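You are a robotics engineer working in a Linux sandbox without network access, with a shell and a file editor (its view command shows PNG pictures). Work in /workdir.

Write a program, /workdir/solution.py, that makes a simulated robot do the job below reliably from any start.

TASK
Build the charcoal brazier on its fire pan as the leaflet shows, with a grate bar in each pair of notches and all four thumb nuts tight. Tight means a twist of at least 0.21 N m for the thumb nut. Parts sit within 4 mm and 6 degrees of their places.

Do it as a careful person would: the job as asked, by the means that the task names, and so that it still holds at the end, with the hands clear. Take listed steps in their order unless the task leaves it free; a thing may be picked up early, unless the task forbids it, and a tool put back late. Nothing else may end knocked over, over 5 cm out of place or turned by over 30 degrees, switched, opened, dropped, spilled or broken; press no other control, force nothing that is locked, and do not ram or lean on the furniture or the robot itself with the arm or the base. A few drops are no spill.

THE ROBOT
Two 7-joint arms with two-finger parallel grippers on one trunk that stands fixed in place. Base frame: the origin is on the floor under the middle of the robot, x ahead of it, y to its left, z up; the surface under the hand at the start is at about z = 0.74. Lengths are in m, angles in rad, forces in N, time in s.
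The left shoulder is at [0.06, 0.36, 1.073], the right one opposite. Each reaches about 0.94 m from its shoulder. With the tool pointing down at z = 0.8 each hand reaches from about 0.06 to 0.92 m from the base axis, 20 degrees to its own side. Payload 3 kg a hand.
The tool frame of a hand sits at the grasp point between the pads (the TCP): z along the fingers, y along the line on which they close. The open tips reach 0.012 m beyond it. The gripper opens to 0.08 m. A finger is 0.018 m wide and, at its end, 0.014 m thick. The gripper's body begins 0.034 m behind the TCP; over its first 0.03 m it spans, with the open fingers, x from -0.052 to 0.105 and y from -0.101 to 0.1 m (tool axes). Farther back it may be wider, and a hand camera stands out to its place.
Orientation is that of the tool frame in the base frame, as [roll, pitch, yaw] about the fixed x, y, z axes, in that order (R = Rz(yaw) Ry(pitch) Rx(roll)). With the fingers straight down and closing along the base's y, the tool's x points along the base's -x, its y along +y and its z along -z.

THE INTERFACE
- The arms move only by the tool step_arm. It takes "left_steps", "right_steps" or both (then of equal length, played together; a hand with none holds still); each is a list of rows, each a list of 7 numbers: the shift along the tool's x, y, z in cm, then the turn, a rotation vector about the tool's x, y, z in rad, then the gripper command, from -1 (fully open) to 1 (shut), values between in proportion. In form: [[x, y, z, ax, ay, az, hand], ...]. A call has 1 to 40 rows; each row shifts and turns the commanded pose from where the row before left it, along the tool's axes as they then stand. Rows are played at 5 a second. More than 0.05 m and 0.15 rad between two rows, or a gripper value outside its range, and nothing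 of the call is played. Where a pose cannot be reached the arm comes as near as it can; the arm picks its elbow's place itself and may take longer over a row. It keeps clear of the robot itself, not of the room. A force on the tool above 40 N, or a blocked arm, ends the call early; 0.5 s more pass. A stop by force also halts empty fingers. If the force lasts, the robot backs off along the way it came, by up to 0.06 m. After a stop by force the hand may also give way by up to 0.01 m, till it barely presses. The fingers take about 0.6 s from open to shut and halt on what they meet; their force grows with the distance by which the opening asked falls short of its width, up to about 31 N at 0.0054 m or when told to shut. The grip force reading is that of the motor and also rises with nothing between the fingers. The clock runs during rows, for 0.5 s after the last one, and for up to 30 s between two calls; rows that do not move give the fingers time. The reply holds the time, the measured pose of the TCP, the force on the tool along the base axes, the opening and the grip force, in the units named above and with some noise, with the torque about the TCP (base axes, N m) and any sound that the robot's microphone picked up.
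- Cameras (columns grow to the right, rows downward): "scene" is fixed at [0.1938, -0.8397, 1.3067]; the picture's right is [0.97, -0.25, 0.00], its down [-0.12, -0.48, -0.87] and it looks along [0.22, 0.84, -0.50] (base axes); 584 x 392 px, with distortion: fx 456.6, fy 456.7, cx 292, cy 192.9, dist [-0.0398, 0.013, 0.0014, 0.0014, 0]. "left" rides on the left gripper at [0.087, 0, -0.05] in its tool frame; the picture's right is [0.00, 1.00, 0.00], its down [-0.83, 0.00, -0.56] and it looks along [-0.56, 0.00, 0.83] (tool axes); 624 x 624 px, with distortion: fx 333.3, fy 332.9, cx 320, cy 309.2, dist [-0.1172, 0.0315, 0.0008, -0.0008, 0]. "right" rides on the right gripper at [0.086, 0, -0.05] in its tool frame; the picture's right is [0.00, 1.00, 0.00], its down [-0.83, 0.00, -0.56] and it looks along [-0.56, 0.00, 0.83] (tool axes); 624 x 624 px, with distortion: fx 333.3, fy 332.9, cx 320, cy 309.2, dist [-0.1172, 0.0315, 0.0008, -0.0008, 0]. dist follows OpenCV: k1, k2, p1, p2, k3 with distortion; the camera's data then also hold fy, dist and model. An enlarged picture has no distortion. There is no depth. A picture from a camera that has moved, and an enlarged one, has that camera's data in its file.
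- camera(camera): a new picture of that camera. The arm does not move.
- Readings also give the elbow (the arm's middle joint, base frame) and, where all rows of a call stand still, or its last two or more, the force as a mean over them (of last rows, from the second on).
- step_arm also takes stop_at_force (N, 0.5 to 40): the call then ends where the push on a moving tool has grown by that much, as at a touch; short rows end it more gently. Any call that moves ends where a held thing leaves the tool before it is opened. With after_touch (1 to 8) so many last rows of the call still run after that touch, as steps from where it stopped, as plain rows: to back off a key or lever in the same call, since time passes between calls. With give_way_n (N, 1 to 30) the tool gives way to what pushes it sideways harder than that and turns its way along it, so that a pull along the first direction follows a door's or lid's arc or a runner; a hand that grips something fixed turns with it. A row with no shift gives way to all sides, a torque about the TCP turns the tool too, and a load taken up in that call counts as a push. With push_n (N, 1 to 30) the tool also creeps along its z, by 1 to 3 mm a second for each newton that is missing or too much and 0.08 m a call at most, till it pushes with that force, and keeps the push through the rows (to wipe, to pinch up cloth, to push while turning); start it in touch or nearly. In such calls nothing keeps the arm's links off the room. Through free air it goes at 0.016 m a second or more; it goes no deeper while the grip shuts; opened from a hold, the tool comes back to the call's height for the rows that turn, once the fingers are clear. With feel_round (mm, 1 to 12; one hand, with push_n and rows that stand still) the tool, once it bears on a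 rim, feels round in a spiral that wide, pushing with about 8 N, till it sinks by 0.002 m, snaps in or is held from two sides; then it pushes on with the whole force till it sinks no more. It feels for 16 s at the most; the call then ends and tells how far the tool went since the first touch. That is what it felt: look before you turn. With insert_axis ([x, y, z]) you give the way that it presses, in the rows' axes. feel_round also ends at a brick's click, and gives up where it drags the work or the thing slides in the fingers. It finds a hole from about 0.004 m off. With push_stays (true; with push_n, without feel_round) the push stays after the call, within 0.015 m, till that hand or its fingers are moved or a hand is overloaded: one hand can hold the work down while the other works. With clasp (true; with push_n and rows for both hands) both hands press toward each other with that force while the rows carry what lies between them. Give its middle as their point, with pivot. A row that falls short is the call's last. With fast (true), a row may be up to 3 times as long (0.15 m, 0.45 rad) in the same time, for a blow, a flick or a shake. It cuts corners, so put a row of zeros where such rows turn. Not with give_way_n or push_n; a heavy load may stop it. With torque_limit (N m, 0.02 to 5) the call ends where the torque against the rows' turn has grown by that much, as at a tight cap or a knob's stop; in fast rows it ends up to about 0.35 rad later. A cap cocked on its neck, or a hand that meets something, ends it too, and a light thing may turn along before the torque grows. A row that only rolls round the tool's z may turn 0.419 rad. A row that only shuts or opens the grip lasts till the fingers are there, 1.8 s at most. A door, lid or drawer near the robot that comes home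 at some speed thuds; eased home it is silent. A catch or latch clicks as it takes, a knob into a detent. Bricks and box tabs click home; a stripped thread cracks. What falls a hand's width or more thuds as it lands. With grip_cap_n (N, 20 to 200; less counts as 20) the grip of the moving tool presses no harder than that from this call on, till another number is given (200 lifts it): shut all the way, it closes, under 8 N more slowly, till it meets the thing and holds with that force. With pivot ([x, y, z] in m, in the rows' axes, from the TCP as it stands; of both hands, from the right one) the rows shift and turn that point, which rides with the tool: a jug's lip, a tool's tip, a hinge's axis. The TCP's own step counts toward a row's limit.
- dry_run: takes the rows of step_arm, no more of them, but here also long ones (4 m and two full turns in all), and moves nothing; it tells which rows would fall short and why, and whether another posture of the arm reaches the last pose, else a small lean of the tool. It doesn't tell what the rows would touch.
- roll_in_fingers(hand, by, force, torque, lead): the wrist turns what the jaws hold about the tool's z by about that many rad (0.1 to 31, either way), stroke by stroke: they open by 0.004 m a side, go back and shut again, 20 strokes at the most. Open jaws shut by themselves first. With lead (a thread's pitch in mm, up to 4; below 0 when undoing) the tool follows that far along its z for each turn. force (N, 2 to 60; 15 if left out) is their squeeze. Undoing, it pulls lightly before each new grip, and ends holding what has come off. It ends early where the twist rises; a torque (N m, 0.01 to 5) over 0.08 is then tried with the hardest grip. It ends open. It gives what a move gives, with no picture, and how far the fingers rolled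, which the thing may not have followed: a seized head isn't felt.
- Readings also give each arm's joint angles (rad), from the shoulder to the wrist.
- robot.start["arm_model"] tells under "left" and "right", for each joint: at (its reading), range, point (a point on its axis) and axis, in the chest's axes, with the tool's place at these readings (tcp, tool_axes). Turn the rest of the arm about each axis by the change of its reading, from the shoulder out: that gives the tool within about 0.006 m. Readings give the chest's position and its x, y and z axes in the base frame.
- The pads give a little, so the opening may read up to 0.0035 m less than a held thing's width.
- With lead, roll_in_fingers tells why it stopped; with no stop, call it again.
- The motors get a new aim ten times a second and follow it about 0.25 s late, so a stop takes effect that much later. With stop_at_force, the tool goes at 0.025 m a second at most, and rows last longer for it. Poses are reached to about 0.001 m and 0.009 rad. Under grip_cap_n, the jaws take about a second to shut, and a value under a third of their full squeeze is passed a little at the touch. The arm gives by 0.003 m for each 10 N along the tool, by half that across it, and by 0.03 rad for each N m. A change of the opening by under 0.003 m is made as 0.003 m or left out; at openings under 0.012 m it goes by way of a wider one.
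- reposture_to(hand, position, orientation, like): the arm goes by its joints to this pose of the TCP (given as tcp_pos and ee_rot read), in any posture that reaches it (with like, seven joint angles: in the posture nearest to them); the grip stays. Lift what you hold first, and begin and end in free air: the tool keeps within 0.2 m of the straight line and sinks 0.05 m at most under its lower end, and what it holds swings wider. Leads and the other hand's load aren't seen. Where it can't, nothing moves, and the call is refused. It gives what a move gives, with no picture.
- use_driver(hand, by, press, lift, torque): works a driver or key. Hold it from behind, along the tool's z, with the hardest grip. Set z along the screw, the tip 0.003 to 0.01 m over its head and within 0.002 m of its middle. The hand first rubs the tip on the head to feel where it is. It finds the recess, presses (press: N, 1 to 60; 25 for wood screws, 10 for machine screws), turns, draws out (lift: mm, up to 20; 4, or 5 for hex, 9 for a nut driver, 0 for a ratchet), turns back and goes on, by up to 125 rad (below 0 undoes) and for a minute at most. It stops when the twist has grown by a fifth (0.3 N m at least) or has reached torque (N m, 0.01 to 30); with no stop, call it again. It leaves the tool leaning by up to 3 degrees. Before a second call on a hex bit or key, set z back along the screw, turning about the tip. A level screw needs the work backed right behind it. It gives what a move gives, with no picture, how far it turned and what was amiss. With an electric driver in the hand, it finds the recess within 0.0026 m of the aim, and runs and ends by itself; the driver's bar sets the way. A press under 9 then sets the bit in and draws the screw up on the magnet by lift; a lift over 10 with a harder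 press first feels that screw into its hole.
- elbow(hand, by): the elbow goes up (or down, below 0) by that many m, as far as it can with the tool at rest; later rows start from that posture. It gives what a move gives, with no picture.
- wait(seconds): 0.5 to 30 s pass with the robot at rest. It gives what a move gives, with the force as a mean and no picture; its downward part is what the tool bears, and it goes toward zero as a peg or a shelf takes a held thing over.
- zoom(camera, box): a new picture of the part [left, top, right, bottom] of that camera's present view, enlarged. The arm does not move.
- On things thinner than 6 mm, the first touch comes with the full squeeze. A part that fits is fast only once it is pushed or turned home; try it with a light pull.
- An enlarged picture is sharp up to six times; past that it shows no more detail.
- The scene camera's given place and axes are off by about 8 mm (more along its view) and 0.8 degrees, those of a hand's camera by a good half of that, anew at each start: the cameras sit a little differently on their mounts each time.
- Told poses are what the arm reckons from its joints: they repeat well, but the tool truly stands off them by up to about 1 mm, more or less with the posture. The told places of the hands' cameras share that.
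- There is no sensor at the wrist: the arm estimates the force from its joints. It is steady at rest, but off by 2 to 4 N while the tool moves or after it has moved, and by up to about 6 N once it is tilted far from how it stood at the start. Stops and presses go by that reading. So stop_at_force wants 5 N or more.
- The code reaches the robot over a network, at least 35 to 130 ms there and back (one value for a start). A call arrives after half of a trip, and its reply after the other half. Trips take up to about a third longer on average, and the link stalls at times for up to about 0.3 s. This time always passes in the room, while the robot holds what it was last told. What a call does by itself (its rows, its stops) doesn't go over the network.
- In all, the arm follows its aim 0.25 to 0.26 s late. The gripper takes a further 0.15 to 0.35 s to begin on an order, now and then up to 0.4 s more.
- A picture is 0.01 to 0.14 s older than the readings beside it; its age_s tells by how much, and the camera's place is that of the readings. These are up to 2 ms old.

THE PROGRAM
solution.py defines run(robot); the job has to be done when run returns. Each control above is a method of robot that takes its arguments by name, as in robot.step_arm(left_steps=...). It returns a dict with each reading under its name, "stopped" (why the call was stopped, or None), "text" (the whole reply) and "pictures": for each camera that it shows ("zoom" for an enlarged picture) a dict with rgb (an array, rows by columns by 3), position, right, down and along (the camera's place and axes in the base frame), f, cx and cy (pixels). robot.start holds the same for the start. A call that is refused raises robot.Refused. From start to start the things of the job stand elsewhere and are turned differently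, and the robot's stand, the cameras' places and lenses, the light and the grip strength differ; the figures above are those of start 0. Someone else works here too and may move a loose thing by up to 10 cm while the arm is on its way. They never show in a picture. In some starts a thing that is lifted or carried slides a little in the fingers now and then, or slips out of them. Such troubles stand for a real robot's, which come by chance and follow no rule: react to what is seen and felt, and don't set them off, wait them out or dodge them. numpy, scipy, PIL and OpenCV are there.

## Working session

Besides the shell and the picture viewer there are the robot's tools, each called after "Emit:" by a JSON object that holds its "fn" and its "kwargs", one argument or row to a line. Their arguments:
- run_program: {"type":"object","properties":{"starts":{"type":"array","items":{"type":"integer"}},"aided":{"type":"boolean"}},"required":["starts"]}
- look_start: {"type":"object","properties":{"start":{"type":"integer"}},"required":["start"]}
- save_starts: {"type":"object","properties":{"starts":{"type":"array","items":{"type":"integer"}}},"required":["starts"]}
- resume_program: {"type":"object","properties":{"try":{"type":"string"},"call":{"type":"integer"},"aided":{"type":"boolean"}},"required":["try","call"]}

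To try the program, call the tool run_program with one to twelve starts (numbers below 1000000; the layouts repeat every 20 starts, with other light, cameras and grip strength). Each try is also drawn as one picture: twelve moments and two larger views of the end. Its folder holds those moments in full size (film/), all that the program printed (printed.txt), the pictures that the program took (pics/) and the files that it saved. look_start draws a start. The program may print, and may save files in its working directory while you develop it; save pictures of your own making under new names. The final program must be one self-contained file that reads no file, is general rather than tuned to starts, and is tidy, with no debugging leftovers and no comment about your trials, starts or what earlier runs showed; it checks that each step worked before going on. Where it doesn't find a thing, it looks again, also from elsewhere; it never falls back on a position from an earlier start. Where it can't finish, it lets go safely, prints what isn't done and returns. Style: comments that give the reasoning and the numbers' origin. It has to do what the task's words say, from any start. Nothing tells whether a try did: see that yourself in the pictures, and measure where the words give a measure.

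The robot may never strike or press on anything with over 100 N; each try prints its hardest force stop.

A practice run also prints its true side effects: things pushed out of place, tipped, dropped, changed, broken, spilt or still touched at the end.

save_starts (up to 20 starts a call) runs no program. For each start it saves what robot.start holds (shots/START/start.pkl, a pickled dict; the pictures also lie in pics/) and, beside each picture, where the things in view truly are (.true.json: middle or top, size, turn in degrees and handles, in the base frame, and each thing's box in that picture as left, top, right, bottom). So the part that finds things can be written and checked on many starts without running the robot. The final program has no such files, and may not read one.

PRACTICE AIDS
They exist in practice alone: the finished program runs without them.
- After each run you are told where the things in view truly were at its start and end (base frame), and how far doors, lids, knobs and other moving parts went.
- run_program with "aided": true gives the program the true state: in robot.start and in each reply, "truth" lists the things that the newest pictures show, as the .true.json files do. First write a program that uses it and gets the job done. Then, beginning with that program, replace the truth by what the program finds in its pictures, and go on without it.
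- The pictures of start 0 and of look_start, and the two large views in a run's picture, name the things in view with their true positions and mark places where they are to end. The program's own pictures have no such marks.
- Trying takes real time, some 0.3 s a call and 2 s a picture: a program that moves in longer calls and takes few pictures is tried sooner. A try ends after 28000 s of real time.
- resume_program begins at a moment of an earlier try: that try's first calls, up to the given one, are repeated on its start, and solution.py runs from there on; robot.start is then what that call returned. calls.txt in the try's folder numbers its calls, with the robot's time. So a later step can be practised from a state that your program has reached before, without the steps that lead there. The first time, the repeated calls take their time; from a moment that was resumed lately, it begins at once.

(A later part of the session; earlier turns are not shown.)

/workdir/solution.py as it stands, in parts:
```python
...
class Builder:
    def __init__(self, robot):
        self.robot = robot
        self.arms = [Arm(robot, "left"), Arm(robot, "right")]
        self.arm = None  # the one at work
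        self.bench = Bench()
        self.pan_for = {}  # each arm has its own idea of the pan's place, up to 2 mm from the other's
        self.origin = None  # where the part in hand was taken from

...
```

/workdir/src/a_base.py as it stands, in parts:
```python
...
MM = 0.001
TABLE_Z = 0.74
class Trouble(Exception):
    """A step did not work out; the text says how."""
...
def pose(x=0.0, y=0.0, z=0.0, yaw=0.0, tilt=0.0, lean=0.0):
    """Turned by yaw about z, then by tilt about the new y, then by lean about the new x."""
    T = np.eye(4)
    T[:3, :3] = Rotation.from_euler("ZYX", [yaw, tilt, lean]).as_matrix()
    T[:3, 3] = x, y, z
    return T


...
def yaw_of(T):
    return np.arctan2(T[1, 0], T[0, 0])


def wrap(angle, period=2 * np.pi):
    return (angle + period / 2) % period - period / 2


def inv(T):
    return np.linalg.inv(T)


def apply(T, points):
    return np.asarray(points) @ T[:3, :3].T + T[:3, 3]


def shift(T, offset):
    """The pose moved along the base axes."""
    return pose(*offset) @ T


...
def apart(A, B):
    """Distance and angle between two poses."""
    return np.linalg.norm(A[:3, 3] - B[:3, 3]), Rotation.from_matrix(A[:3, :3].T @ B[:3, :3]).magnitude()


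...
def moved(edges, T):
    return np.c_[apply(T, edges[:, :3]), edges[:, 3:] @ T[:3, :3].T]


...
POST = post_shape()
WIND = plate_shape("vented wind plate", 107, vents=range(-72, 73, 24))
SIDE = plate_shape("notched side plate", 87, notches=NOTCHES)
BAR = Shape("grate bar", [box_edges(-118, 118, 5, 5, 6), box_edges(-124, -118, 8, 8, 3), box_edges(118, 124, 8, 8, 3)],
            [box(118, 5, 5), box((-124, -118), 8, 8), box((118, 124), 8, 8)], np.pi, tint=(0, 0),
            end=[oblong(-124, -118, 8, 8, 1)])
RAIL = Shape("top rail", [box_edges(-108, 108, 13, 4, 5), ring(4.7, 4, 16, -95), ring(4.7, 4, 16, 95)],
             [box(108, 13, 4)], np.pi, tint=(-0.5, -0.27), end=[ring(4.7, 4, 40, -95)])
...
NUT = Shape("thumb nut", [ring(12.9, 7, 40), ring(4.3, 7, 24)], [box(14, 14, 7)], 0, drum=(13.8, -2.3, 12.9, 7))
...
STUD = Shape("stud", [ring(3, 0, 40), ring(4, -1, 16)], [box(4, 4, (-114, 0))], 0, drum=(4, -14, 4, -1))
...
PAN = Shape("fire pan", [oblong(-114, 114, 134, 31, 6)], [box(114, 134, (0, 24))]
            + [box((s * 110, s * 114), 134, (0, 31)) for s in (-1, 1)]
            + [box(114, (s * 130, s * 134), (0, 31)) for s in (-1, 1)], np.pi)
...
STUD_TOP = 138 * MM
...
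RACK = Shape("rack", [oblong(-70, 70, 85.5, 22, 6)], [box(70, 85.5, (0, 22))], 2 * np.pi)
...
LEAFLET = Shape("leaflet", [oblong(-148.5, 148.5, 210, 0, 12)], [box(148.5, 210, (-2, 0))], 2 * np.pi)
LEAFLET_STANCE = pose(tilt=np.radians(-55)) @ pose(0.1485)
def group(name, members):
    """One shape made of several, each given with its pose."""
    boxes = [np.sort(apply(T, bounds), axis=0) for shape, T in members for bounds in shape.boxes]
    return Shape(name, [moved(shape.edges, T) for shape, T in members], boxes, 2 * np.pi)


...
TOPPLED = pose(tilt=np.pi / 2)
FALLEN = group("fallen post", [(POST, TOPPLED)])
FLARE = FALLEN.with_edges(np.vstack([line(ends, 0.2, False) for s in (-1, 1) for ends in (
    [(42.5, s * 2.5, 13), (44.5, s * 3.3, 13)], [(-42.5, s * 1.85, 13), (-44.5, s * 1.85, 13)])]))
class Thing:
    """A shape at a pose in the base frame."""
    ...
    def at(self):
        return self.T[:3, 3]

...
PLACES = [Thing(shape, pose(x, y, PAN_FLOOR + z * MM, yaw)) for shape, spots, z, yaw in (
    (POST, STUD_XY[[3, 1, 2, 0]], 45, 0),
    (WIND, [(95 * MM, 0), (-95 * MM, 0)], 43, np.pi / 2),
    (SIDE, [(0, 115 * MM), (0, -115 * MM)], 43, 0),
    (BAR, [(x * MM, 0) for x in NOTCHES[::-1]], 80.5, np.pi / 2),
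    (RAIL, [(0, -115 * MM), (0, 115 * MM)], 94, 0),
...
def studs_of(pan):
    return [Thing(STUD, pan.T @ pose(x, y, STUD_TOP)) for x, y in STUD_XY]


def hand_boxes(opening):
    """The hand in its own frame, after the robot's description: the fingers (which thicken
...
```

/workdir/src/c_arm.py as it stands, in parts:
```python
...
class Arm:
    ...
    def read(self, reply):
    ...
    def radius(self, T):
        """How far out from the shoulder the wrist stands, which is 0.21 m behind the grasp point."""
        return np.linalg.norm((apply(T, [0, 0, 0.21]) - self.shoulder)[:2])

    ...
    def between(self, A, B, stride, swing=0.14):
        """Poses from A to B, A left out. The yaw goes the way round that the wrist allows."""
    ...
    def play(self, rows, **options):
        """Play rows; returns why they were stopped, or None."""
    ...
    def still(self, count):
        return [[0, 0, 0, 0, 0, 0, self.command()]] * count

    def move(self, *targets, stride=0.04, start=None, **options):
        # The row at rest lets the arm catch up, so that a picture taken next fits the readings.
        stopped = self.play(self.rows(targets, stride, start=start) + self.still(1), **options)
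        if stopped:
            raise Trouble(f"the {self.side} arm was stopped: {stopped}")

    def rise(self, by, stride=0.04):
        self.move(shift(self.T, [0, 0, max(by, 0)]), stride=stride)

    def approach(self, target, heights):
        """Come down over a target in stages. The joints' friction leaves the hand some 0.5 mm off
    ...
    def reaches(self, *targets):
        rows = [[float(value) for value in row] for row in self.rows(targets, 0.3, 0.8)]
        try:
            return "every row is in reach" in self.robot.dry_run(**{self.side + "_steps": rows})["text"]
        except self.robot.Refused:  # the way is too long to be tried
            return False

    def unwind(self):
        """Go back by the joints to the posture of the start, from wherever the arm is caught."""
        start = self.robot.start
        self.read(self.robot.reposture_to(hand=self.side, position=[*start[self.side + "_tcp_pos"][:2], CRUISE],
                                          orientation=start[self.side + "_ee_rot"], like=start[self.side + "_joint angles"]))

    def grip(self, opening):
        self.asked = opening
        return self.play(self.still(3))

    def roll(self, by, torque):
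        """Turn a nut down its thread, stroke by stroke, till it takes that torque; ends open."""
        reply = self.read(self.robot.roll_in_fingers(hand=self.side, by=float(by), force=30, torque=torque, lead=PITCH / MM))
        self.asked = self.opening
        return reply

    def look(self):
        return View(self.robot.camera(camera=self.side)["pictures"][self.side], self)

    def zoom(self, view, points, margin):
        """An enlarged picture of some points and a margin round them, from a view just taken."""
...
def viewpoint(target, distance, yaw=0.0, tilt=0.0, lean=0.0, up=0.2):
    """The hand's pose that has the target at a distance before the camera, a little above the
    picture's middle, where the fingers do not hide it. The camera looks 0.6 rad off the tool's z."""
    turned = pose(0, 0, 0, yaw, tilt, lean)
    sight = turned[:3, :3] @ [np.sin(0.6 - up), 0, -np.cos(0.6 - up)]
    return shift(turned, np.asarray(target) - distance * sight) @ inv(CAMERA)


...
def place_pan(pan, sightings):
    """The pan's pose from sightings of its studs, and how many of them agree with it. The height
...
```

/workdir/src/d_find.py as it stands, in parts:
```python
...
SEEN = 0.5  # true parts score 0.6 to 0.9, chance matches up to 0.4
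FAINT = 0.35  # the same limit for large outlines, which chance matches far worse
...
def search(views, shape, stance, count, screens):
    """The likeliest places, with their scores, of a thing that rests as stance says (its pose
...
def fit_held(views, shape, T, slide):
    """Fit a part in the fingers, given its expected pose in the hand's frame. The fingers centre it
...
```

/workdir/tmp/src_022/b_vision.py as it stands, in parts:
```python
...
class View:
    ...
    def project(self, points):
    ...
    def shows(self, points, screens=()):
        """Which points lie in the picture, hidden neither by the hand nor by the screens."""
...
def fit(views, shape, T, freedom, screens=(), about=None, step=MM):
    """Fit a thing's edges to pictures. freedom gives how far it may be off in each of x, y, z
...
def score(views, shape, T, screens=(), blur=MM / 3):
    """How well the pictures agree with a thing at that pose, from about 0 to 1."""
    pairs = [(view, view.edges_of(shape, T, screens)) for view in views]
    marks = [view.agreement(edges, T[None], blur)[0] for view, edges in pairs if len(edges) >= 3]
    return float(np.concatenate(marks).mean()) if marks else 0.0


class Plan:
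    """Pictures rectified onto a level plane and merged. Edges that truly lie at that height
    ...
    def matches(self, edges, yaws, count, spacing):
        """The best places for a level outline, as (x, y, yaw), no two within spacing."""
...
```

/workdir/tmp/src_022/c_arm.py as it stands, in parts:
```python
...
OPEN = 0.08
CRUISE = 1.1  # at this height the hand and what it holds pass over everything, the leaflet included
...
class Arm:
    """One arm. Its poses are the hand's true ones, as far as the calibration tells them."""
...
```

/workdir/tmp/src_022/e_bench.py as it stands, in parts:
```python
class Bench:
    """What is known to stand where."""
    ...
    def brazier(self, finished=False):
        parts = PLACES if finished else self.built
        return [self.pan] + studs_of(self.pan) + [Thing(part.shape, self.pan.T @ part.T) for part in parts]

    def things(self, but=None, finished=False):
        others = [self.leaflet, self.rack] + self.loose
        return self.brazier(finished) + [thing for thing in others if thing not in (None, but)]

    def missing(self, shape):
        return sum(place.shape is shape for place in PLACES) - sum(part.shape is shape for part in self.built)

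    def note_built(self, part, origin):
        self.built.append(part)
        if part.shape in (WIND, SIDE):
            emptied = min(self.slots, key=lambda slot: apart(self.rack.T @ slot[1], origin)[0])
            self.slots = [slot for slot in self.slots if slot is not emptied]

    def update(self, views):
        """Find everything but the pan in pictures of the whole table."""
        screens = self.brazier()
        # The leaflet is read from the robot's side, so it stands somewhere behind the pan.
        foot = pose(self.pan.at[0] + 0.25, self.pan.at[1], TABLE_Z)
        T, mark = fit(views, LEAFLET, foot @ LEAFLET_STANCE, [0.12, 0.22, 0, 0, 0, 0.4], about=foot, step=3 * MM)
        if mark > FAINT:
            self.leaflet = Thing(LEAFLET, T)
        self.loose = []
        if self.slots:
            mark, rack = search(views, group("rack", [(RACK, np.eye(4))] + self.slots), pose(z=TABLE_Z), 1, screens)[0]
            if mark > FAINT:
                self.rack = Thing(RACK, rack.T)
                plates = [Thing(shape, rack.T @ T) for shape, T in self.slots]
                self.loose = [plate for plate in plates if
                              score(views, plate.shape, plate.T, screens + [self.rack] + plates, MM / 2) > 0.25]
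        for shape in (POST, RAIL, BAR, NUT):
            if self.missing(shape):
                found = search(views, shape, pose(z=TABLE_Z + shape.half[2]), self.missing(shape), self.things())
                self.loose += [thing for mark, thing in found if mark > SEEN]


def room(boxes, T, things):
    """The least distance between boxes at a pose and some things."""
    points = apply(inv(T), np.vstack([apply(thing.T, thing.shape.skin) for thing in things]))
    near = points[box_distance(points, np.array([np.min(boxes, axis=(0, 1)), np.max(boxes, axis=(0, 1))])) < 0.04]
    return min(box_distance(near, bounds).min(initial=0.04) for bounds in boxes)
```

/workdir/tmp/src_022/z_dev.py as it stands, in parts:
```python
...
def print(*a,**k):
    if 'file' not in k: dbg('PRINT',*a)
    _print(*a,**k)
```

```bash
cd /workdir && python3 - <<'EOF'
p='/workdir/src/e_bench.py'; s=open(p).read()
a=s.index("    def update(self, views):"); b=s.index("def room(")
s=s[:a]+'''    def find_plates(self, views):
        """The rack with the plates that are still in it. Their thin edges are easily missed, so the
        rack's last place is tried as well."""
        screens, stack = self.brazier(), group("rack", [(RACK, np.eye(4))] + self.slots)
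        places = [(thing.T, mark) for mark, thing in search(views, stack, pose(z=TABLE_Z), 4, screens) if mark > FAINT]
        if self.rack:
            places.append(fit(views, stack, self.rack.T, [5 * MM, 5 * MM, 0, 0, 0, 0.05], screens, step=1.5 * MM))
        if not places:
            return []
        self.rack = Thing(RACK, max(places, key=lambda pair: pair[1])[0])
        plates = [Thing(shape, self.rack.T @ T) for shape, T in self.slots]
        return [plate for plate in plates if score(views, plate.shape, plate.T, screens + [self.rack] + plates, MM / 2) > 0.2]

    def update(self, views):
        """Find everything but the pan in pictures of the whole table."""
        # The leaflet is read from the robot's side, so it stands somewhere behind the pan.
        foot = pose(self.pan.at[0] + 0.25, self.pan.at[1], TABLE_Z)
        T, mark = fit(views, LEAFLET, foot @ LEAFLET_STANCE, [0.12, 0.22, 0, 0, 0, 0.4], about=foot, step=3 * MM)
        if mark > FAINT:
            self.leaflet = Thing(LEAFLET, T)
        self.loose = self.find_plates(views) if self.slots else []
        for shape, kind in ((POST, POST), (FALLEN, POST), (RAIL, RAIL), (BAR, BAR), (NUT, NUT)):
            count = self.missing(kind) - sum(part.shape is kind for part in self.loose)
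            if count:
                found = search(views, shape, pose(z=TABLE_Z + shape.half[2]), count, self.things())
                self.loose += [thing for mark, thing in found if mark > SEEN]


'''+s[b:]
open(p,'w').write(s)
EOF
cat > src/f_build.py <<'EOF'


# ---------------------------------------------------------------- building

class Handling:
    """How a kind of part is taken and set, in mm: its width between the fingers, the grasp point's
    place along and above its middle, and how far above its seat it first meets the brazier."""

    def __init__(self, width, along, above, entry):
        self.width, self.entry, self.opening = width * MM, entry * MM, (width + 16) * MM
        self.grasp = pose(along * MM, 0, above * MM)


# Posts and plates are taken 5 mm under their tops, so that the hand stays above the stud tips;
# flat parts with the fingertips 2 mm above the table. Long parts are taken so far off their
# middle that one end lies under the camera, which can then tell where they sit in the fingers.
HANDLING = {POST: Handling(26, 0, 40, 114), WIND: Handling(2.5, -18, 38, 90), SIDE: Handling(2.5, 2, 38, 90),
            BAR: Handling(10, -35, 6, 14), RAIL: Handling(26, -14, 10, 24), NUT: Handling(27.5, 0, 7, 16),
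            FALLEN: Handling(26, 0, 2, 0)}
PLATES = WIND, SIDE
# Leaning 42 degrees toward a fallen post's top, the hand clears the table both now and when the post stands.
LEANING = pose(30 * MM, 0, 5 * MM, 0, 0.74)
THREAD = 9 * MM  # a nut drops onto its stud till it stands this high above the rail
PITCH = 1.25 * MM  # of an M8 thread
TWIST = 0.3  # N m; the task's 0.21 and the 0.09 by which the wrist's reading scatters
TRIES = 8  # for each part


def turns(shape):
    """The turns about z after which a part looks the same; for a round one, a choice of them."""
    return [pose(yaw=yaw) for yaw in np.arange(0, 2 * np.pi - 1e-6, shape.period or np.pi / 8)]


def rough_grasps(shape):
    """Grasps that will do to move a part about, the surest first. Tilted further, the hand would
    meet the part or the table; it is raised by as much as the corner of a fingertip dips."""
    if shape is FALLEN:
        return [pose(yaw=yaw) @ HANDLING[shape].grasp for yaw in (0, np.pi)]
    spots = (0, 35, -35, 70, -70) if shape in (BAR, RAIL) else (0,)
    return [turn @ pose(along * MM, 0, HANDLING[shape].grasp[2, 3] + abs(tilt) * 6 * MM, 0, tilt)
            for along in spots for tilt in (0, 0.3, -0.2, 0.55) for turn in turns(shape)]


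def misplacement(part, place):
    """Distance and angle of a part from its place."""
    turn = yaw_of(inv(place.T) @ part.T)
    spare = turn - wrap(turn, part.shape.period) if part.shape.period else turn
    return apart(place.T @ pose(yaw=spare), part.T)


def sits_well(part, place):
    """The task allows 4 mm and 6 degrees; the rest is left for the measurement's error."""
    distance, angle = misplacement(part, place)
    return distance < 3 * MM and angle < np.radians(4)


class Builder:
    def __init__(self, robot):
        self.robot = robot
        self.arms = [Arm(robot, "left"), Arm(robot, "right")]
        self.arm = None  # the one at work
        self.bench = Bench()
        self.pan_for = {}  # each arm has its own idea of the pan's place, up to 2 mm from the other's
        self.origin = None  # where the part in hand was taken from
        self.glances = itertools.cycle((0, 0.5, -0.5))  # the hand's yaw, another for each survey

    # ------------------------------------------------------------ getting about

    def use(self, arm):
        """Only one arm is over the table at a time; the other waits high up at its side."""
        if self.arm not in (None, arm):
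            self.park()
        self.arm = arm
        if arm in self.pan_for:
            self.bench.pan.T = self.pan_for[arm]

    def park(self):
        self.travel(pose(0.33, self.arm.sign * 0.85, CRUISE, self.arm.sign * 0.3))

    def route(self, start, target):
        """Up, across and down: above all parts, wherever they may stand, and 20 mm clear of the leaflet."""
        arm, things = self.arm, self.bench.things()
        boxes = hand_boxes(arm.opening)
        if arm.held:
            skin = apply(arm.held.T, arm.held.shape.skin)
            boxes.append(np.array([skin.min(axis=0), skin.max(axis=0)]))
        corners = np.vstack([list(itertools.product(*bounds.T)) for bounds in boxes])
        depth = -min((corners @ T[2, :3]).min() for T in (start, target))
        for height in np.r_[np.arange(LOW + depth, CRUISE, 0.02), CRUISE]:
            ends = [shift(T, [0, 0, max(0, height - T[2, 3])]) for T in (start, target)]
            if all(room(boxes, T, things) > 0.02 for T in arm.between(*ends, 0.03)):
                break
        return ends + [target]

    def plan(self, *targets):
        """A way that the arm can go through these poses, straight or else by the middle of its
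        reach; None if there is none."""
        arm = self.arm
        for via in ([], [pose(0.5, arm.sign * 0.2, 1.0, -arm.sign * 0.8)]):
            stops = [arm.T] + [T for target in targets for T in via + [target]]
            path = [T for start, target in zip(stops, stops[1:]) for T in self.route(start, target)]
            if arm.reaches(*path):
                return path
        return None

    def visit(self, target):
        """Go there if the arm can; returns whether it did."""
        path = self.plan(target)
        if path:
            self.arm.move(*path)
        return bool(path)

    def travel(self, target):
        if not self.visit(target):
            raise Trouble(f"the {self.arm.side} arm finds no way to where it is needed")

    def can_visit(self, arm, *spots):
        self.use(arm)
        return bool(self.plan(*spots))

    # ------------------------------------------------------------ looking round

    def find_pan(self):
        """The pan's place to within some 5 mm, from its rim."""
        for x, y in ((0.45, 0.08), (0.5, -0.05), (0.5, 0.2)):
            if not self.visit(viewpoint((x, y, TABLE_Z), 0.48, tilt=0.2)):
                continue
            views = [self.arm.look()]
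            plan = Plan(views, TABLE_Z + 31 * MM, (0.15, -0.3), (0.8, 0.5), 3 * MM)
            x, y, yaw = plan.matches(PAN.edges, np.radians(np.arange(-90, 90, 2)), 1, (0.05, 0.05))[0]
            T, mark = fit(views, PAN, pose(x, y, TABLE_Z, yaw), [6 * MM, 6 * MM, 15 * MM, 0, 0, 0.03], step=2 * MM)
            if mark > FAINT:
                self.bench.pan = Thing(PAN, pose(T[0, 3], T[1, 3], TABLE_Z, yaw_of(T)))
                self.pan_for = {}
                return
        raise Trouble("the fire pan was not found")

    def sight_stud(self, view, index, reach):
        """An enlarged picture of a stud's tip and the tip's pixel in it, or None."""
        stud = studs_of(self.bench.pan)[index]
        if not view.shows(stud.at):
            return None
        close = self.arm.zoom(view, stud.at, 0.02)
        T, mark = fit([close], STUD, stud.T, [reach, reach, 0, 0, 0, 0], self.bench.brazier()[5:], step=0.4 * MM)
        return (close, index, close.project(T[:3, 3])) if mark > 0.4 else None

    def calibrate(self):
        """Look at the stud tips from far and near and with the hand turned all ways."""
        arm, pan, sightings = self.arm, self.bench.pan, []
        arm.errors = np.zeros(14)
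        quarter = -arm.sign * np.pi / 2
        stations = [(None, yaw * quarter, tilt) for yaw, tilt in ((0, 0.35), (1, 0.35), (2, 0.35), (1, -0.1), (0, -0.1))]
        stations += [(index, yaw * quarter, 0) for index, yaw in ((0, 0), (1, 1), (3, 2), (2, 1))]
        for index, yaw, tilt in stations:
            if index is None:
                station = viewpoint(pan.at + [0, 0, STUD_TOP], 0.27, yaw, tilt)
            else:
                station = viewpoint(studs_of(pan)[index].at, 0.14, yaw, tilt, up=0.05)
            if arm.radius(station) < 0.32 or not arm.reaches(station):
                continue
            arm.move(station)
            view = arm.look()
            # The camera's given place may be 16 mm off at this range until two stations have corrected it.
            seen = [self.sight_stud(view, i, 16 * MM if len(sightings) < 8 else 8 * MM)
                    for i in (range(4) if index is None else [index])]
            sightings += filter(None, seen)
            if sightings:
                misfit = calibrate(arm, pan, sightings)
        if len(sightings) < 12 or np.median(misfit) > 0.6 * MM:
            raise Trouble(f"the {arm.side} camera could not be calibrated")
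        self.pan_for[arm] = pan.T

    def overview(self, yaw):
        """Four steep pictures that cover the arm's half of the table."""
        arm = self.arm
        arm.asked = OPEN
        return [arm.look() for x, y in ((0.66, 0.15), (0.43, 0.15), (0.43, 0.45), (0.66, 0.45))
                if self.visit(pose(x, 0.06 + arm.sign * y, CRUISE, yaw, 0.33))]

    def prepare(self):
        for arm in self.arms[::-1]:
            self.use(arm)
            arm.rise(CRUISE - arm.T[2, 3])
        self.find_pan()
        views, yaw = [], next(self.glances)
        for arm in self.arms:
            self.use(arm)
            self.calibrate()
            views += self.overview(yaw)
        self.bench.update(views)

    def survey(self):
        views, yaw = [], next(self.glances)
        for arm in sorted(self.arms, key=lambda arm: arm is not self.arm):
            self.use(arm)
            views += self.overview(yaw)
        self.bench.update(views)

    def measure_pan(self, yaw=0.0):
        """The pan is loose, so its studs are sighted anew before each part goes in."""
        arm, pan = self.arm, self.bench.pan
        self.travel(viewpoint(pan.at + [0, 0, STUD_TOP], 0.27, yaw, up=0.28))
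        view = arm.look()
        for reach in (4 * MM, 14 * MM):
            sightings = list(filter(None, (self.sight_stud(view, index, reach) for index in range(4))))
            T, agreeing = place_pan(pan, sightings) if sightings else (pan.T, 0)
            if agreeing >= 3:
                pan.T = self.pan_for[arm] = T
                return
        raise Trouble("the fire pan is no longer where it was")

    def close_views(self, part):
        """Enlarged pictures of a part from two of its corners, since a plate seen along its length
        tells little of its ends and its height."""
        arm, shape, views, sides = self.arm, part.shape, [], []
        stations = [(viewpoint(part.at + [0, 0, shape.half[2]], 0.15 + 0.6 * shape.half[0],
                               yaw_of(part.T) + (side + 0.5) * np.pi / 2, tilt), side, tilt)
                    for side in range(4) for tilt in (0, 0.3)]
        arm.asked = OPEN
        for station, side, _ in sorted(stations, key=lambda entry: arm.strain(entry[0]) + entry[2]):
            if len(views) < 2 and side not in sides and room(hand_boxes(OPEN), station, self.bench.things()) > 0.02:
                if self.visit(station):
                    views.append(arm.zoom(arm.look(), apply(part.T, shape.edges[:, :3]), 0.015))
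                    sides.append(side)
        return views

    def relocate(self, part, reach, views=None):
        """Measure a resting part again; without views, from where the hand stands."""
        shape = part.shape
        freedom = [reach, reach, 0, 0, 0, min(0.15, reach / shape.half[0]) if shape.period else 0]
        if not views:
            views = [self.arm.look()]
            if shape.half[0] < 0.05:
                views = [self.arm.zoom(views[0], apply(part.T, shape.edges[:, :3]), reach)]
            if shape in PLATES:
                freedom[0] = 0
        T, mark = fit(views, shape, part.T, freedom, self.bench.things(but=part), about=pose(*part.at, yaw_of(part.T)))
        if mark < shape.seen:
            raise Trouble(f"the {shape.name} is no longer where it was")
        part.T = T

    def measure_held(self):
        """Where the part sits in the fingers."""
        arm, held, shape = self.arm, self.arm.held, self.arm.held.shape
        view = arm.look()
        expected = pose(held.at[0], 0, held.at[2])
        if shape.end is None:
            spots = [apply(expected, shape.edges[:, :3])]
        else:
            top = held.at[2] + shape.half[2]
            spots = [apply(expected, shape.end[:, :3]), [[-0.03, 0, top], [0.06, 0, top]]]
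        views = [arm.zoom(view, apply(view.hand, points), 8 * MM) for points in spots]
        # A wide search meets more chance matches, so it has to be clearly the better one.
        narrow, wide = (fit_held(views, shape, expected, slide) for slide in (2 * MM, 8 * MM))
        T, mark = wide if wide[1] > narrow[1] + 0.12 else narrow
        if mark < 0.3:
            raise Trouble(f"the {shape.name} sits askew in the fingers")
        if shape.end is not None:
            # The camera judges the near end's height to about 1.2 mm, and a plate's slope hardly at all.
            # So a part counts as level, as it was taken, unless that end has clearly moved.
            along, _, up = (apply(T, shape.end[:, :3]) - apply(expected, shape.end[:, :3])).mean(axis=0)
            if abs(up) < 4 * MM:
                T = pose(expected[0, 3] + along, T[1, 3], expected[2, 3], yaw_of(T))
            elif shape in PLATES:
                raise Trouble(f"the {shape.name} has slid in the fingers")
        held.T = T

    def inspect(self, place):
        """The part that lies at or near a place, in the pan's frame, or None."""
        shape, goal = place.shape, self.bench.pan.T @ place.T
        views, screens = self.close_views(Thing(shape, goal)), [thing for thing in self.bench.brazier() if
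                                                                apart(thing.T, goal)[0] > 5 * MM]
        if not views:
            raise Trouble(f"the {shape.name}'s place cannot be looked at")
        turn = min(0.8, 4 * MM / shape.half[0] + (shape is POST)) if shape.period else 0
        fits = [fit(views, shape, goal, [2 * MM, 2 * MM, 2 * MM, 0, 0, turn], screens, step=0.7 * MM)]
        # A part that did not go home stands higher, a long one with one end or with both.
        slope = 12 * MM / shape.half[0] if shape.end is not None else 0
        fits.append(fit(views, shape, shift(goal, [0, 0, 8 * MM]), [4 * MM, 3 * MM, 8 * MM, 0, slope, turn / 2],
                        screens, step=0.7 * MM))
        T, mark = max(fits, key=lambda pair: pair[1])
        return Thing(shape, inv(self.bench.pan.T) @ T) if mark > 0.4 else None

    # ------------------------------------------------------------ taking and setting

    def take(self, part, grasp):
        arm, how = self.arm, HANDLING[part.shape]
        if part.shape in PLATES:
            self.relocate(part, 8 * MM, self.close_views(part))
        arm.asked = how.opening
        self.travel(shift(part.T @ grasp, [0, 0, 0.13]))
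        self.relocate(part, 8 * MM)
        arm.move(shift(part.T @ grasp, [0, 0, 0.035]), stride=5 * MM, stop_at_force=10)
        self.relocate(part, 3 * MM)
        arm.approach(part.T @ grasp, [0.025, 0])
        arm.grip(0)
        # The pads give, so the opening reads up to 3.5 mm less than the width.
        if not max(how.width - 4 * MM, MM / 2) < arm.opening < how.width + 2 * MM:
            arm.grip(how.opening)
            raise Trouble(f"the {part.shape.name} did not come between the fingers")
        arm.held, arm.gripped = Thing(part.shape, inv(arm.T) @ part.T), arm.opening
        if part in self.bench.loose:
            self.bench.loose.remove(part)
            self.origin = part.T
            arm.rise(0.025, stride=0.01)
        else:
            arm.rise(how.entry + 0.01, stride=5 * MM)

    def lower(self, seat, entry, start=None):
        """Lower the hand to a seat, slowly where the part enters and where it lands. Returns how
        far above the seat it came to rest."""
        arm, rows = self.arm, []
        last = arm.T if start is None else start
        for height, stride in ((entry - 20 * MM, 1.5 * MM), (5 * MM, 4 * MM), (-3 * MM, 1.5 * MM)):
            target = shift(seat, [0, 0, max(height, -3 * MM)])
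            if target[2, 3] < last[2, 3]:
                rows += arm.rows([target], stride, start=last)
                last = target
        arm.play(rows, stop_at_force=7)
        return arm.T[2, 3] - seat[2, 3]

    def thread_on(self, seat, entry):
        """Bring a post or a nut down over its stud. The bore leaves 0.5 mm of play, so where it catches
        the hand feels round; not near the seat, though, where that would only drag the pan."""
        arm, near = self.arm, min(6 * MM, entry / 2)
        short = self.lower(seat, entry, arm.approach(seat, entry + np.array([28, 19, 11, 4]) * MM))
        for _ in range(3):
            if short > near:
                arm.play(arm.still(5), push_n=8, feel_round=2)
                short = self.lower(seat, 0)
        return short <= near

    def probe(self, seat, entry):
        """Lead a long part in by small steps, since 5 N under one end would pivot it in the fingers
        and only readings at rest are that fine. Returns 0 if it went in, else the way along the hand
        (1 or -1) that leads off the end where it landed."""
        arm = self.arm
        last = arm.approach(seat, entry + np.array([20, 13, 6]) * MM)
        force, torque = arm.force, arm.torque
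        for height in np.arange(entry + 4.5 * MM, max(entry - 15 * MM, 4 * MM), -1.5 * MM):
            target = shift(seat, [0, 0, height])
            arm.play(arm.rows([target], 0.01, start=last) + arm.still(2))
            last = target
            # The ends are some 0.11 m from the fingers. In free air the sum below scatters by up to 4 N.
            push, tipping = (arm.force - force) @ seat[:3, :3], (arm.torque - torque) @ seat[:3, 1] / 0.11
            if push[2] + abs(tipping) > 5.5:
                return 1 if push[0] + tipping > 0 else -1
        return 0

    def slot_in(self, seat, entry):
        """Bring a plate, bar or rail down into its seat. Their lead-ins catch an error of about 2 mm,
        so after a landing the next try lies that far to a side."""
        arm, way = self.arm, 0
        for along, across in ((0, 0), (1, 0), (-1, 0), (0, 1), (0, -1), (2, 0)):
            aim = seat @ pose(way * along * 1.7 * MM, across * 1.3 * MM)
            landed = self.probe(aim, entry)
            if not landed:
                # The force estimate of a moving arm may stop it for nothing, so it is given a second go.
                return any(self.lower(aim, 0) < 5 * MM for _ in range(2))
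            way = way or landed
            arm.rise(seat[2, 3] + entry + 20 * MM - arm.T[2, 3], stride=5 * MM)
        return False

    def release(self):
        arm = self.arm
        width, arm.held = arm.gripped, None
        arm.grip(width + 10 * MM)
        arm.rise(0.06, stride=0.02)

    def set_down(self, T):
        """Set the held part on the table, or a plate back in the rack, by touch."""
        arm, shape = self.arm, self.arm.held.shape
        seat = T @ inv(arm.held.T)
        self.travel(shift(seat, [0, 0, 0.06]))
        if shape not in PLATES or not self.slot_in(seat, 18 * MM):
            self.lower(seat, 0.04, arm.approach(seat, [0.04]))
        self.release()
        self.bench.loose.append(Thing(shape, T))

    def set_in(self, goal):
        """Bring the held part to a pose in the pan's frame; it is still held afterwards."""
        arm, shape = self.arm, self.arm.held.shape
        rest = THREAD if shape is NUT else 0
        entry = HANDLING[shape].entry - rest
        for _ in range(2):
            self.measure_pan(yaw_of(self.bench.pan.T @ goal))
            target = shift(self.bench.pan.T @ goal, [0, 0, rest])
            # A dark plate is measured beside the pan, where its end stands out against the table.
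            aside = 0.55 * (target[:2, 3] - self.bench.pan.at[:2]) * (shape in PLATES)
            self.travel(shift(target @ inv(arm.held.T), [*aside, entry + 0.04]))
            self.measure_held()
            seat = target @ inv(arm.held.T)
            if room(hand_boxes(arm.opening)[6:], seat, self.bench.brazier()) < MM:
                raise Trouble(f"the {shape.name} has slid too far in the fingers")
            arm.move(shift(seat, [0, 0, entry + 0.036]))
            if self.thread_on(seat, entry) if shape.end is None else self.slot_in(seat, entry):
                return
            arm.rise(seat[2, 3] + entry + 0.01 - arm.T[2, 3], stride=5 * MM)
        raise Trouble(f"the {shape.name} does not go into its place")

    def reach_round(self, place, height):
        """Put the open fingers round a post or a nut that is on its stud, that far above its place."""
        how = HANDLING[place.shape]
        # A nut is judged as if it stood on its thread, where the fingertips are clear of the rail.
        raised = Thing(place.shape, shift(place.T, [0, 0, THREAD * (place.shape is NUT)]))
        pan = self.bench.pan.T
        choice = self.choose([Thing(place.shape, pan @ raised.T)], raised)
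        if not choice:
            raise Trouble(f"the {place.shape.name} cannot be reached on its stud")
        turn = pose(yaw=yaw_of(inv(pan @ place.T) @ choice[0].T))
        self.measure_pan()
        pick = self.bench.pan.T @ shift(place.T, [0, 0, height]) @ turn @ how.grasp
        self.arm.asked = how.opening
        self.travel(shift(pick, [0, 0, 0.05]))
        self.arm.approach(pick, [0.04, 0.03, 0])

    # ------------------------------------------------------------ the nuts

    def holds_fast(self):
        """Turn the nut between the fingers with the hardest grip. While it follows, the opening
        stays that of its flats. Once it takes some 0.4 N m, the fingers ride over its corners,
        which lie every 30 degrees and widen the opening by 0.7 mm."""
        arm, openings = self.arm, []
        arm.move(arm.T @ pose(yaw=0.5))
        arm.grip(0)
        for _ in range(12):
            openings.append(arm.opening)
            if openings[-1] - min(openings) > 0.45 * MM:
                break
            arm.play([[0, 0, 0, 0, 0, 0.09, 1]])
        arm.grip(HANDLING[NUT].opening)
        return openings[-1] - min(openings) > 0.45 * MM

    def screw_down(self, height):
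        """Run down the nut that is between the fingers, that high above the rail, and tighten it."""
        arm, arm.held = self.arm, None
        to_go = 2 * np.pi * (height + MM) / PITCH
        for _ in range(16):
            reply = arm.roll(np.clip(to_go, 4, 31), TWIST)
            to_go -= reply["fingers rolled"]
            if arm.opening < HANDLING[NUT].width or to_go < -20:
                break
            if (reply["stopped"] or to_go < 4) and self.holds_fast():
                return arm.rise(0.04, stride=0.02)
        raise Trouble("the thumb nut does not come tight")

    # ------------------------------------------------------------ choosing, and making room

    def ways(self, part, place, things):
        """The ways to take a part with room for the hand and to set it in its place: (cost, arm, part,
        its pose, the place in the pan's frame), the last two turned as suits the wrist."""
        how, pan, found = HANDLING[part.shape], self.bench.pan.T, []
        # Folded up close to its foot, an arm has no room to swing the hand round a nut.
        swing = 1.3 if part.shape is NUT else 1
        for arm in self.arms:
            goal = min((place.T @ turn for turn in turns(part.shape)), key=lambda T: arm.strain(pan @ T @ how.grasp))
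            for turn in turns(part.shape):
                pick = part.T @ turn @ how.grasp
                strain = max(arm.strain(pick), swing * arm.strain(pan @ goal @ how.grasp))
                gap = room(hand_boxes(how.opening), pick, things) if strain < 1 else 0
                if gap > 3 * MM:
                    found.append((strain + 3 * MM / gap + 0.15 * (arm is not self.arm), arm, part, part.T @ turn, goal))
        return found

    def choose(self, parts, place):
        """The easiest of these parts and its goal, with the arm for it at work; or None."""
        grasp = HANDLING[place.shape].grasp
        ways = [way for part in parts for way in self.ways(part, place, self.bench.things(but=part))]
        for _, arm, part, T, goal in sorted(ways, key=lambda way: way[0])[:12]:
            if self.can_visit(arm, T @ grasp, self.bench.pan.T @ goal @ grasp):
                part.T = T
                return part, goal
        return None

    def free_spots(self, part, grasp, stance, suits):
        """Poses on the table, the nearest and easiest first, where the arm can put a part and that suit."""
        arm, half, things = self.arm, part.shape.half, self.bench.things(but=part, finished=True)
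        spots = [pose(x, y, TABLE_Z, yaw) @ stance for x in np.arange(0.37, 0.72, 0.03)
                 for y in np.arange(-0.45, 0.52, 0.03) for yaw in np.arange(4) * np.pi / 2]
        for T in sorted(spots, key=lambda T: arm.strain(T @ grasp) + apart(T, part.T)[0]):
            if (arm.strain(T @ grasp) < 0.9 and room([np.array([-half, half])], T, things) > 25 * MM
                    and room(hand_boxes(HANDLING[part.shape].opening), T @ grasp, things) > 10 * MM and suits(T, things)):
                yield T

    def shunt(self, part, grasps, stance, suits):
        """Move a part by one of the grasps to a spot that suits, where it is to rest as stance says
        (its pose at the origin). Returns whether there was a way."""
        things, boxes = self.bench.things(but=part), hand_boxes(HANDLING[part.shape].opening)
        grasps = [grasp for grasp in grasps if room(boxes, part.T @ grasp, things) > 4 * MM]
        for arm in sorted(self.arms, key=lambda arm: arm.strain(part.T)):
            for grasp in [grasp for grasp in grasps if arm.strain(part.T @ grasp) < 1.15][:16]:
                if self.can_visit(arm, part.T @ grasp):
                    for spot in itertools.islice(self.free_spots(part, grasp, stance, suits), 8):
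                        if self.can_visit(arm, part.T @ grasp, spot @ grasp):
                            self.take(part, grasp)
                            self.set_down(spot)
                            return True
        return False

    def handy(self, part, place, things):
        return any(way[0] < 1.2 for way in self.ways(part, place, things))

    def bring_out(self, part, place):
        """Move a part that is cramped, or out of the fitting arm's reach, to a better spot."""
        return self.shunt(part, rough_grasps(part.shape), pose(z=part.shape.half[2]),
                          lambda T, things: self.handy(Thing(part.shape, T), place, things))

    def stand_up(self, fallen, place):
        """Stand a fallen post up; where the leaning hand has no room, lay it down elsewhere first."""
        self.use(min(self.arms, key=lambda arm: arm.strain(fallen.T @ pose(yaw=-yaw_of(fallen.T)))))
        views = self.close_views(fallen)
        self.relocate(fallen, 8 * MM, views)
        fallen.T = max((fallen.T, fallen.T @ pose(yaw=np.pi)), key=lambda T: score(views, FLARE, T, blur=MM / 5))
        if self.shunt(fallen, [LEANING], pose(z=POST.half[2]) @ inv(TOPPLED),
                      lambda T, things: self.handy(Thing(POST, T @ TOPPLED), place, things)):
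            self.bench.loose[-1] = Thing(POST, self.bench.loose[-1].T @ TOPPLED)
            return True
        return self.shunt(fallen, rough_grasps(FALLEN), pose(z=FALLEN.half[2]), lambda T, things: self.arm.strain(
            T @ LEANING) < 0.5 and room(hand_boxes(HANDLING[FALLEN].opening), T @ LEANING, things) > 10 * MM)

    def rake(self, part):
        """Right at an arm's foot there is no room for the hand across a bar. There the shut fingers
        reach behind one end and draw it out; the bar swings about its other end."""
        things, half = self.bench.things(but=part), part.shape.half
        outward = part.T if part.T[0, 1] > 0 else part.T @ pose(yaw=np.pi)
        arm = min(self.arms, key=lambda arm: arm.radius(part.T))
        for swing, along in itertools.product((0.55, 0.4, 0.25, 0.12), (90, -90, 65, -65)):
            pivot = outward @ pose(-np.sign(along) * half[0])
            turned = [pivot @ pose(yaw=np.sign(along) * angle) @ inv(pivot) for angle in np.linspace(0, swing, 8)]
            # Tilted by 0.52 rad, the fingertips are 3 mm above the table and 5 mm behind the part.
            start = outward @ pose(along * MM, -half[1] - 10 * MM, 18 * MM - half[2], np.pi / 2, 0.52)
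            path = [turn @ start for turn in turned]
            if (all(room(hand_boxes(0), T, things) > 4 * MM for T in path)
                    and all(room([np.array([-half, half])], turn @ outward, things) > 8 * MM for turn in turned[1:])
                    and self.can_visit(arm, start, path[-1])):
                arm.asked = 30 * MM
                self.travel(shift(start, [0, 0, 0.1]))
                before = part.T
                self.relocate(part, 8 * MM)
                path = [part.T @ inv(before) @ T for T in path]
                arm.asked = 4 * MM
                arm.approach(path[0], [0.03, 0])
                # A stroke that is cut short still helps; the survey tells how much.
                arm.play(arm.rows(path[1:], 5 * MM), stop_at_force=12)
                arm.move(arm.T @ pose(-5 * MM, 0, 0.05), stride=0.02)
                self.survey()
                return True
        return False

    def make_room(self):
        """Move away what the finished walls would keep the hand from."""
        for part in list(self.bench.loose):
            how = HANDLING[part.shape]
            gaps = [room(hand_boxes(how.opening), part.T @ turn @ how.grasp, self.bench.brazier(finished=True))
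                    for turn in turns(part.shape)]
            if part.shape in (BAR, RAIL, NUT) and max(gaps) < 6 * MM:
                self.bring_out(part, next(place for place in PLACES if place.shape is part.shape))

    def pick_for(self, place):
        """Choose a loose part for a place, after moving one to where it can be taken if need be."""
        for _ in range(5):
            parts = [part for part in self.bench.loose if part.shape is place.shape]
            choice = self.choose(parts, place)
            if choice:
                return choice
            if place.shape in PLATES or not (
                    any(self.bring_out(part, place) for part in parts)
                    or any(self.rake(part) for part in parts if part.shape in (BAR, RAIL))
                    or any(self.stand_up(part, place) for part in self.bench.loose if part.shape is FALLEN)):
                break
        raise Trouble(f"no {place.shape.name} was found that can be taken")

    # ------------------------------------------------------------ the job

    def free_hand(self):
        """Put back what the hand holds, and draw it up out of the work."""
        arm = self.arm
        if arm.held:
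            arm.rise(min(HANDLING[arm.held.shape].entry, 1.0 - arm.T[2, 3]), stride=5 * MM)
            self.set_down(self.origin)
        if arm.opening < arm.asked - 3 * MM or arm.asked == 0:
            arm.grip(arm.opening + 10 * MM)
        arm.rise(LOW + 0.03 - arm.T[2, 3], stride=0.01)
        if not self.plan(pose(0.5, arm.sign * 0.2, CRUISE)):
            arm.unwind()

    def recover(self):
        """Get the hand free and find out anew where everything is."""
        arm = self.arm
        self.free_hand()
        try:
            self.measure_pan()
        except Trouble:
            self.find_pan()
            self.measure_pan()
        self.survey()
        self.use(arm)

    def square_posts(self):
        """A plate that catches may twist the posts on their studs; the shutting fingers turn them back."""
        for place in PLACES[:4]:
            post = self.inspect(place)
            if post and misplacement(post, place)[1] > np.radians(2.5):
                self.reach_round(place, 0)
                self.arm.grip(0)
                self.arm.gripped = self.arm.opening
                self.release()

    def fit_part(self, place, stray):
        """Set a part in its place: the stray one that lies there badly, else a loose one."""
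        if stray and place.shape is NUT:
            height = max(0, stray.at[2] - place.at[2])
            self.reach_round(place, height)
            return self.screw_down(height)
        choice = self.choose([Thing(stray.shape, self.bench.pan.T @ stray.T)], place) if stray else self.pick_for(place)
        if not choice:
            raise Trouble(f"the {place.shape.name} lies badly and cannot be taken again")
        part, goal = choice
        self.take(part, HANDLING[part.shape].grasp)
        self.set_in(goal)
        return self.screw_down(THREAD) if place.shape is NUT else self.release()

    def build_in(self, place):
        found, upset = None, False
        for _ in range(TRIES):
            try:
                if upset:
                    self.recover()
                    if place.shape in PLATES:
                        self.square_posts()
                    found, upset = self.inspect(place), False
                # A nut may look right and yet not be tight.
                if not found or place.shape is NUT or not sits_well(found, place):
                    self.fit_part(place, found)
                    found = self.inspect(place)
                if not found:
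                    raise Trouble(f"the {place.shape.name} is not at its place")
                if sits_well(found, place):
                    return self.bench.note_built(found, self.origin)
                print(f"Trying again, as the {place.shape.name} does not sit well.")
            except self.mishaps as trouble:
                print(f"Trying again, as {trouble}.")
                upset = True
        raise Trouble(f"the {place.shape.name} could not be built in")

    def persist(self, step, remedy):
        for _ in range(2):
            try:
                return step()
            except self.mishaps as trouble:
                print(f"Trying again, as {trouble}.")
                remedy()
        return step()

    def withdraw(self):
        """Let go of anything still held, in a safe place, and take both hands out of the way."""
        self.persist(self.free_hand, lambda: None)
        self.park()
EOF
python3 - <<'EOF'
p='/workdir/src/f_build.py'; s=open(p).read()
s=s.replace('''        self.robot = robot
        self.arms = [Arm''','''        self.robot = robot
        self.mishaps = Trouble, robot.Refused
        self.arms = [Arm''')
open(p,'w').write(s)
p='/workdir/src/e_bench.py'; s=open(p).read()
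s=s.replace('''        others = [self.leaflet, self.rack] + self.loose
        return self.brazier(finished) + [thing''','''        others = [self.leaflet, self.rack] + self.loose
        return (self.brazier(finished) if self.pan else []) + [thing''')
s=s.replace('''    points = apply(inv(T), np.vstack([apply(thing.T, thing.shape.skin) for thing in things]))''','''    points = apply(inv(T), np.vstack([np.zeros((0, 3))] + [apply(thing.T, thing.shape.skin) for thing in things]))''')
open(p,'w').write(s)
EOF
```

```text
(no output)
```

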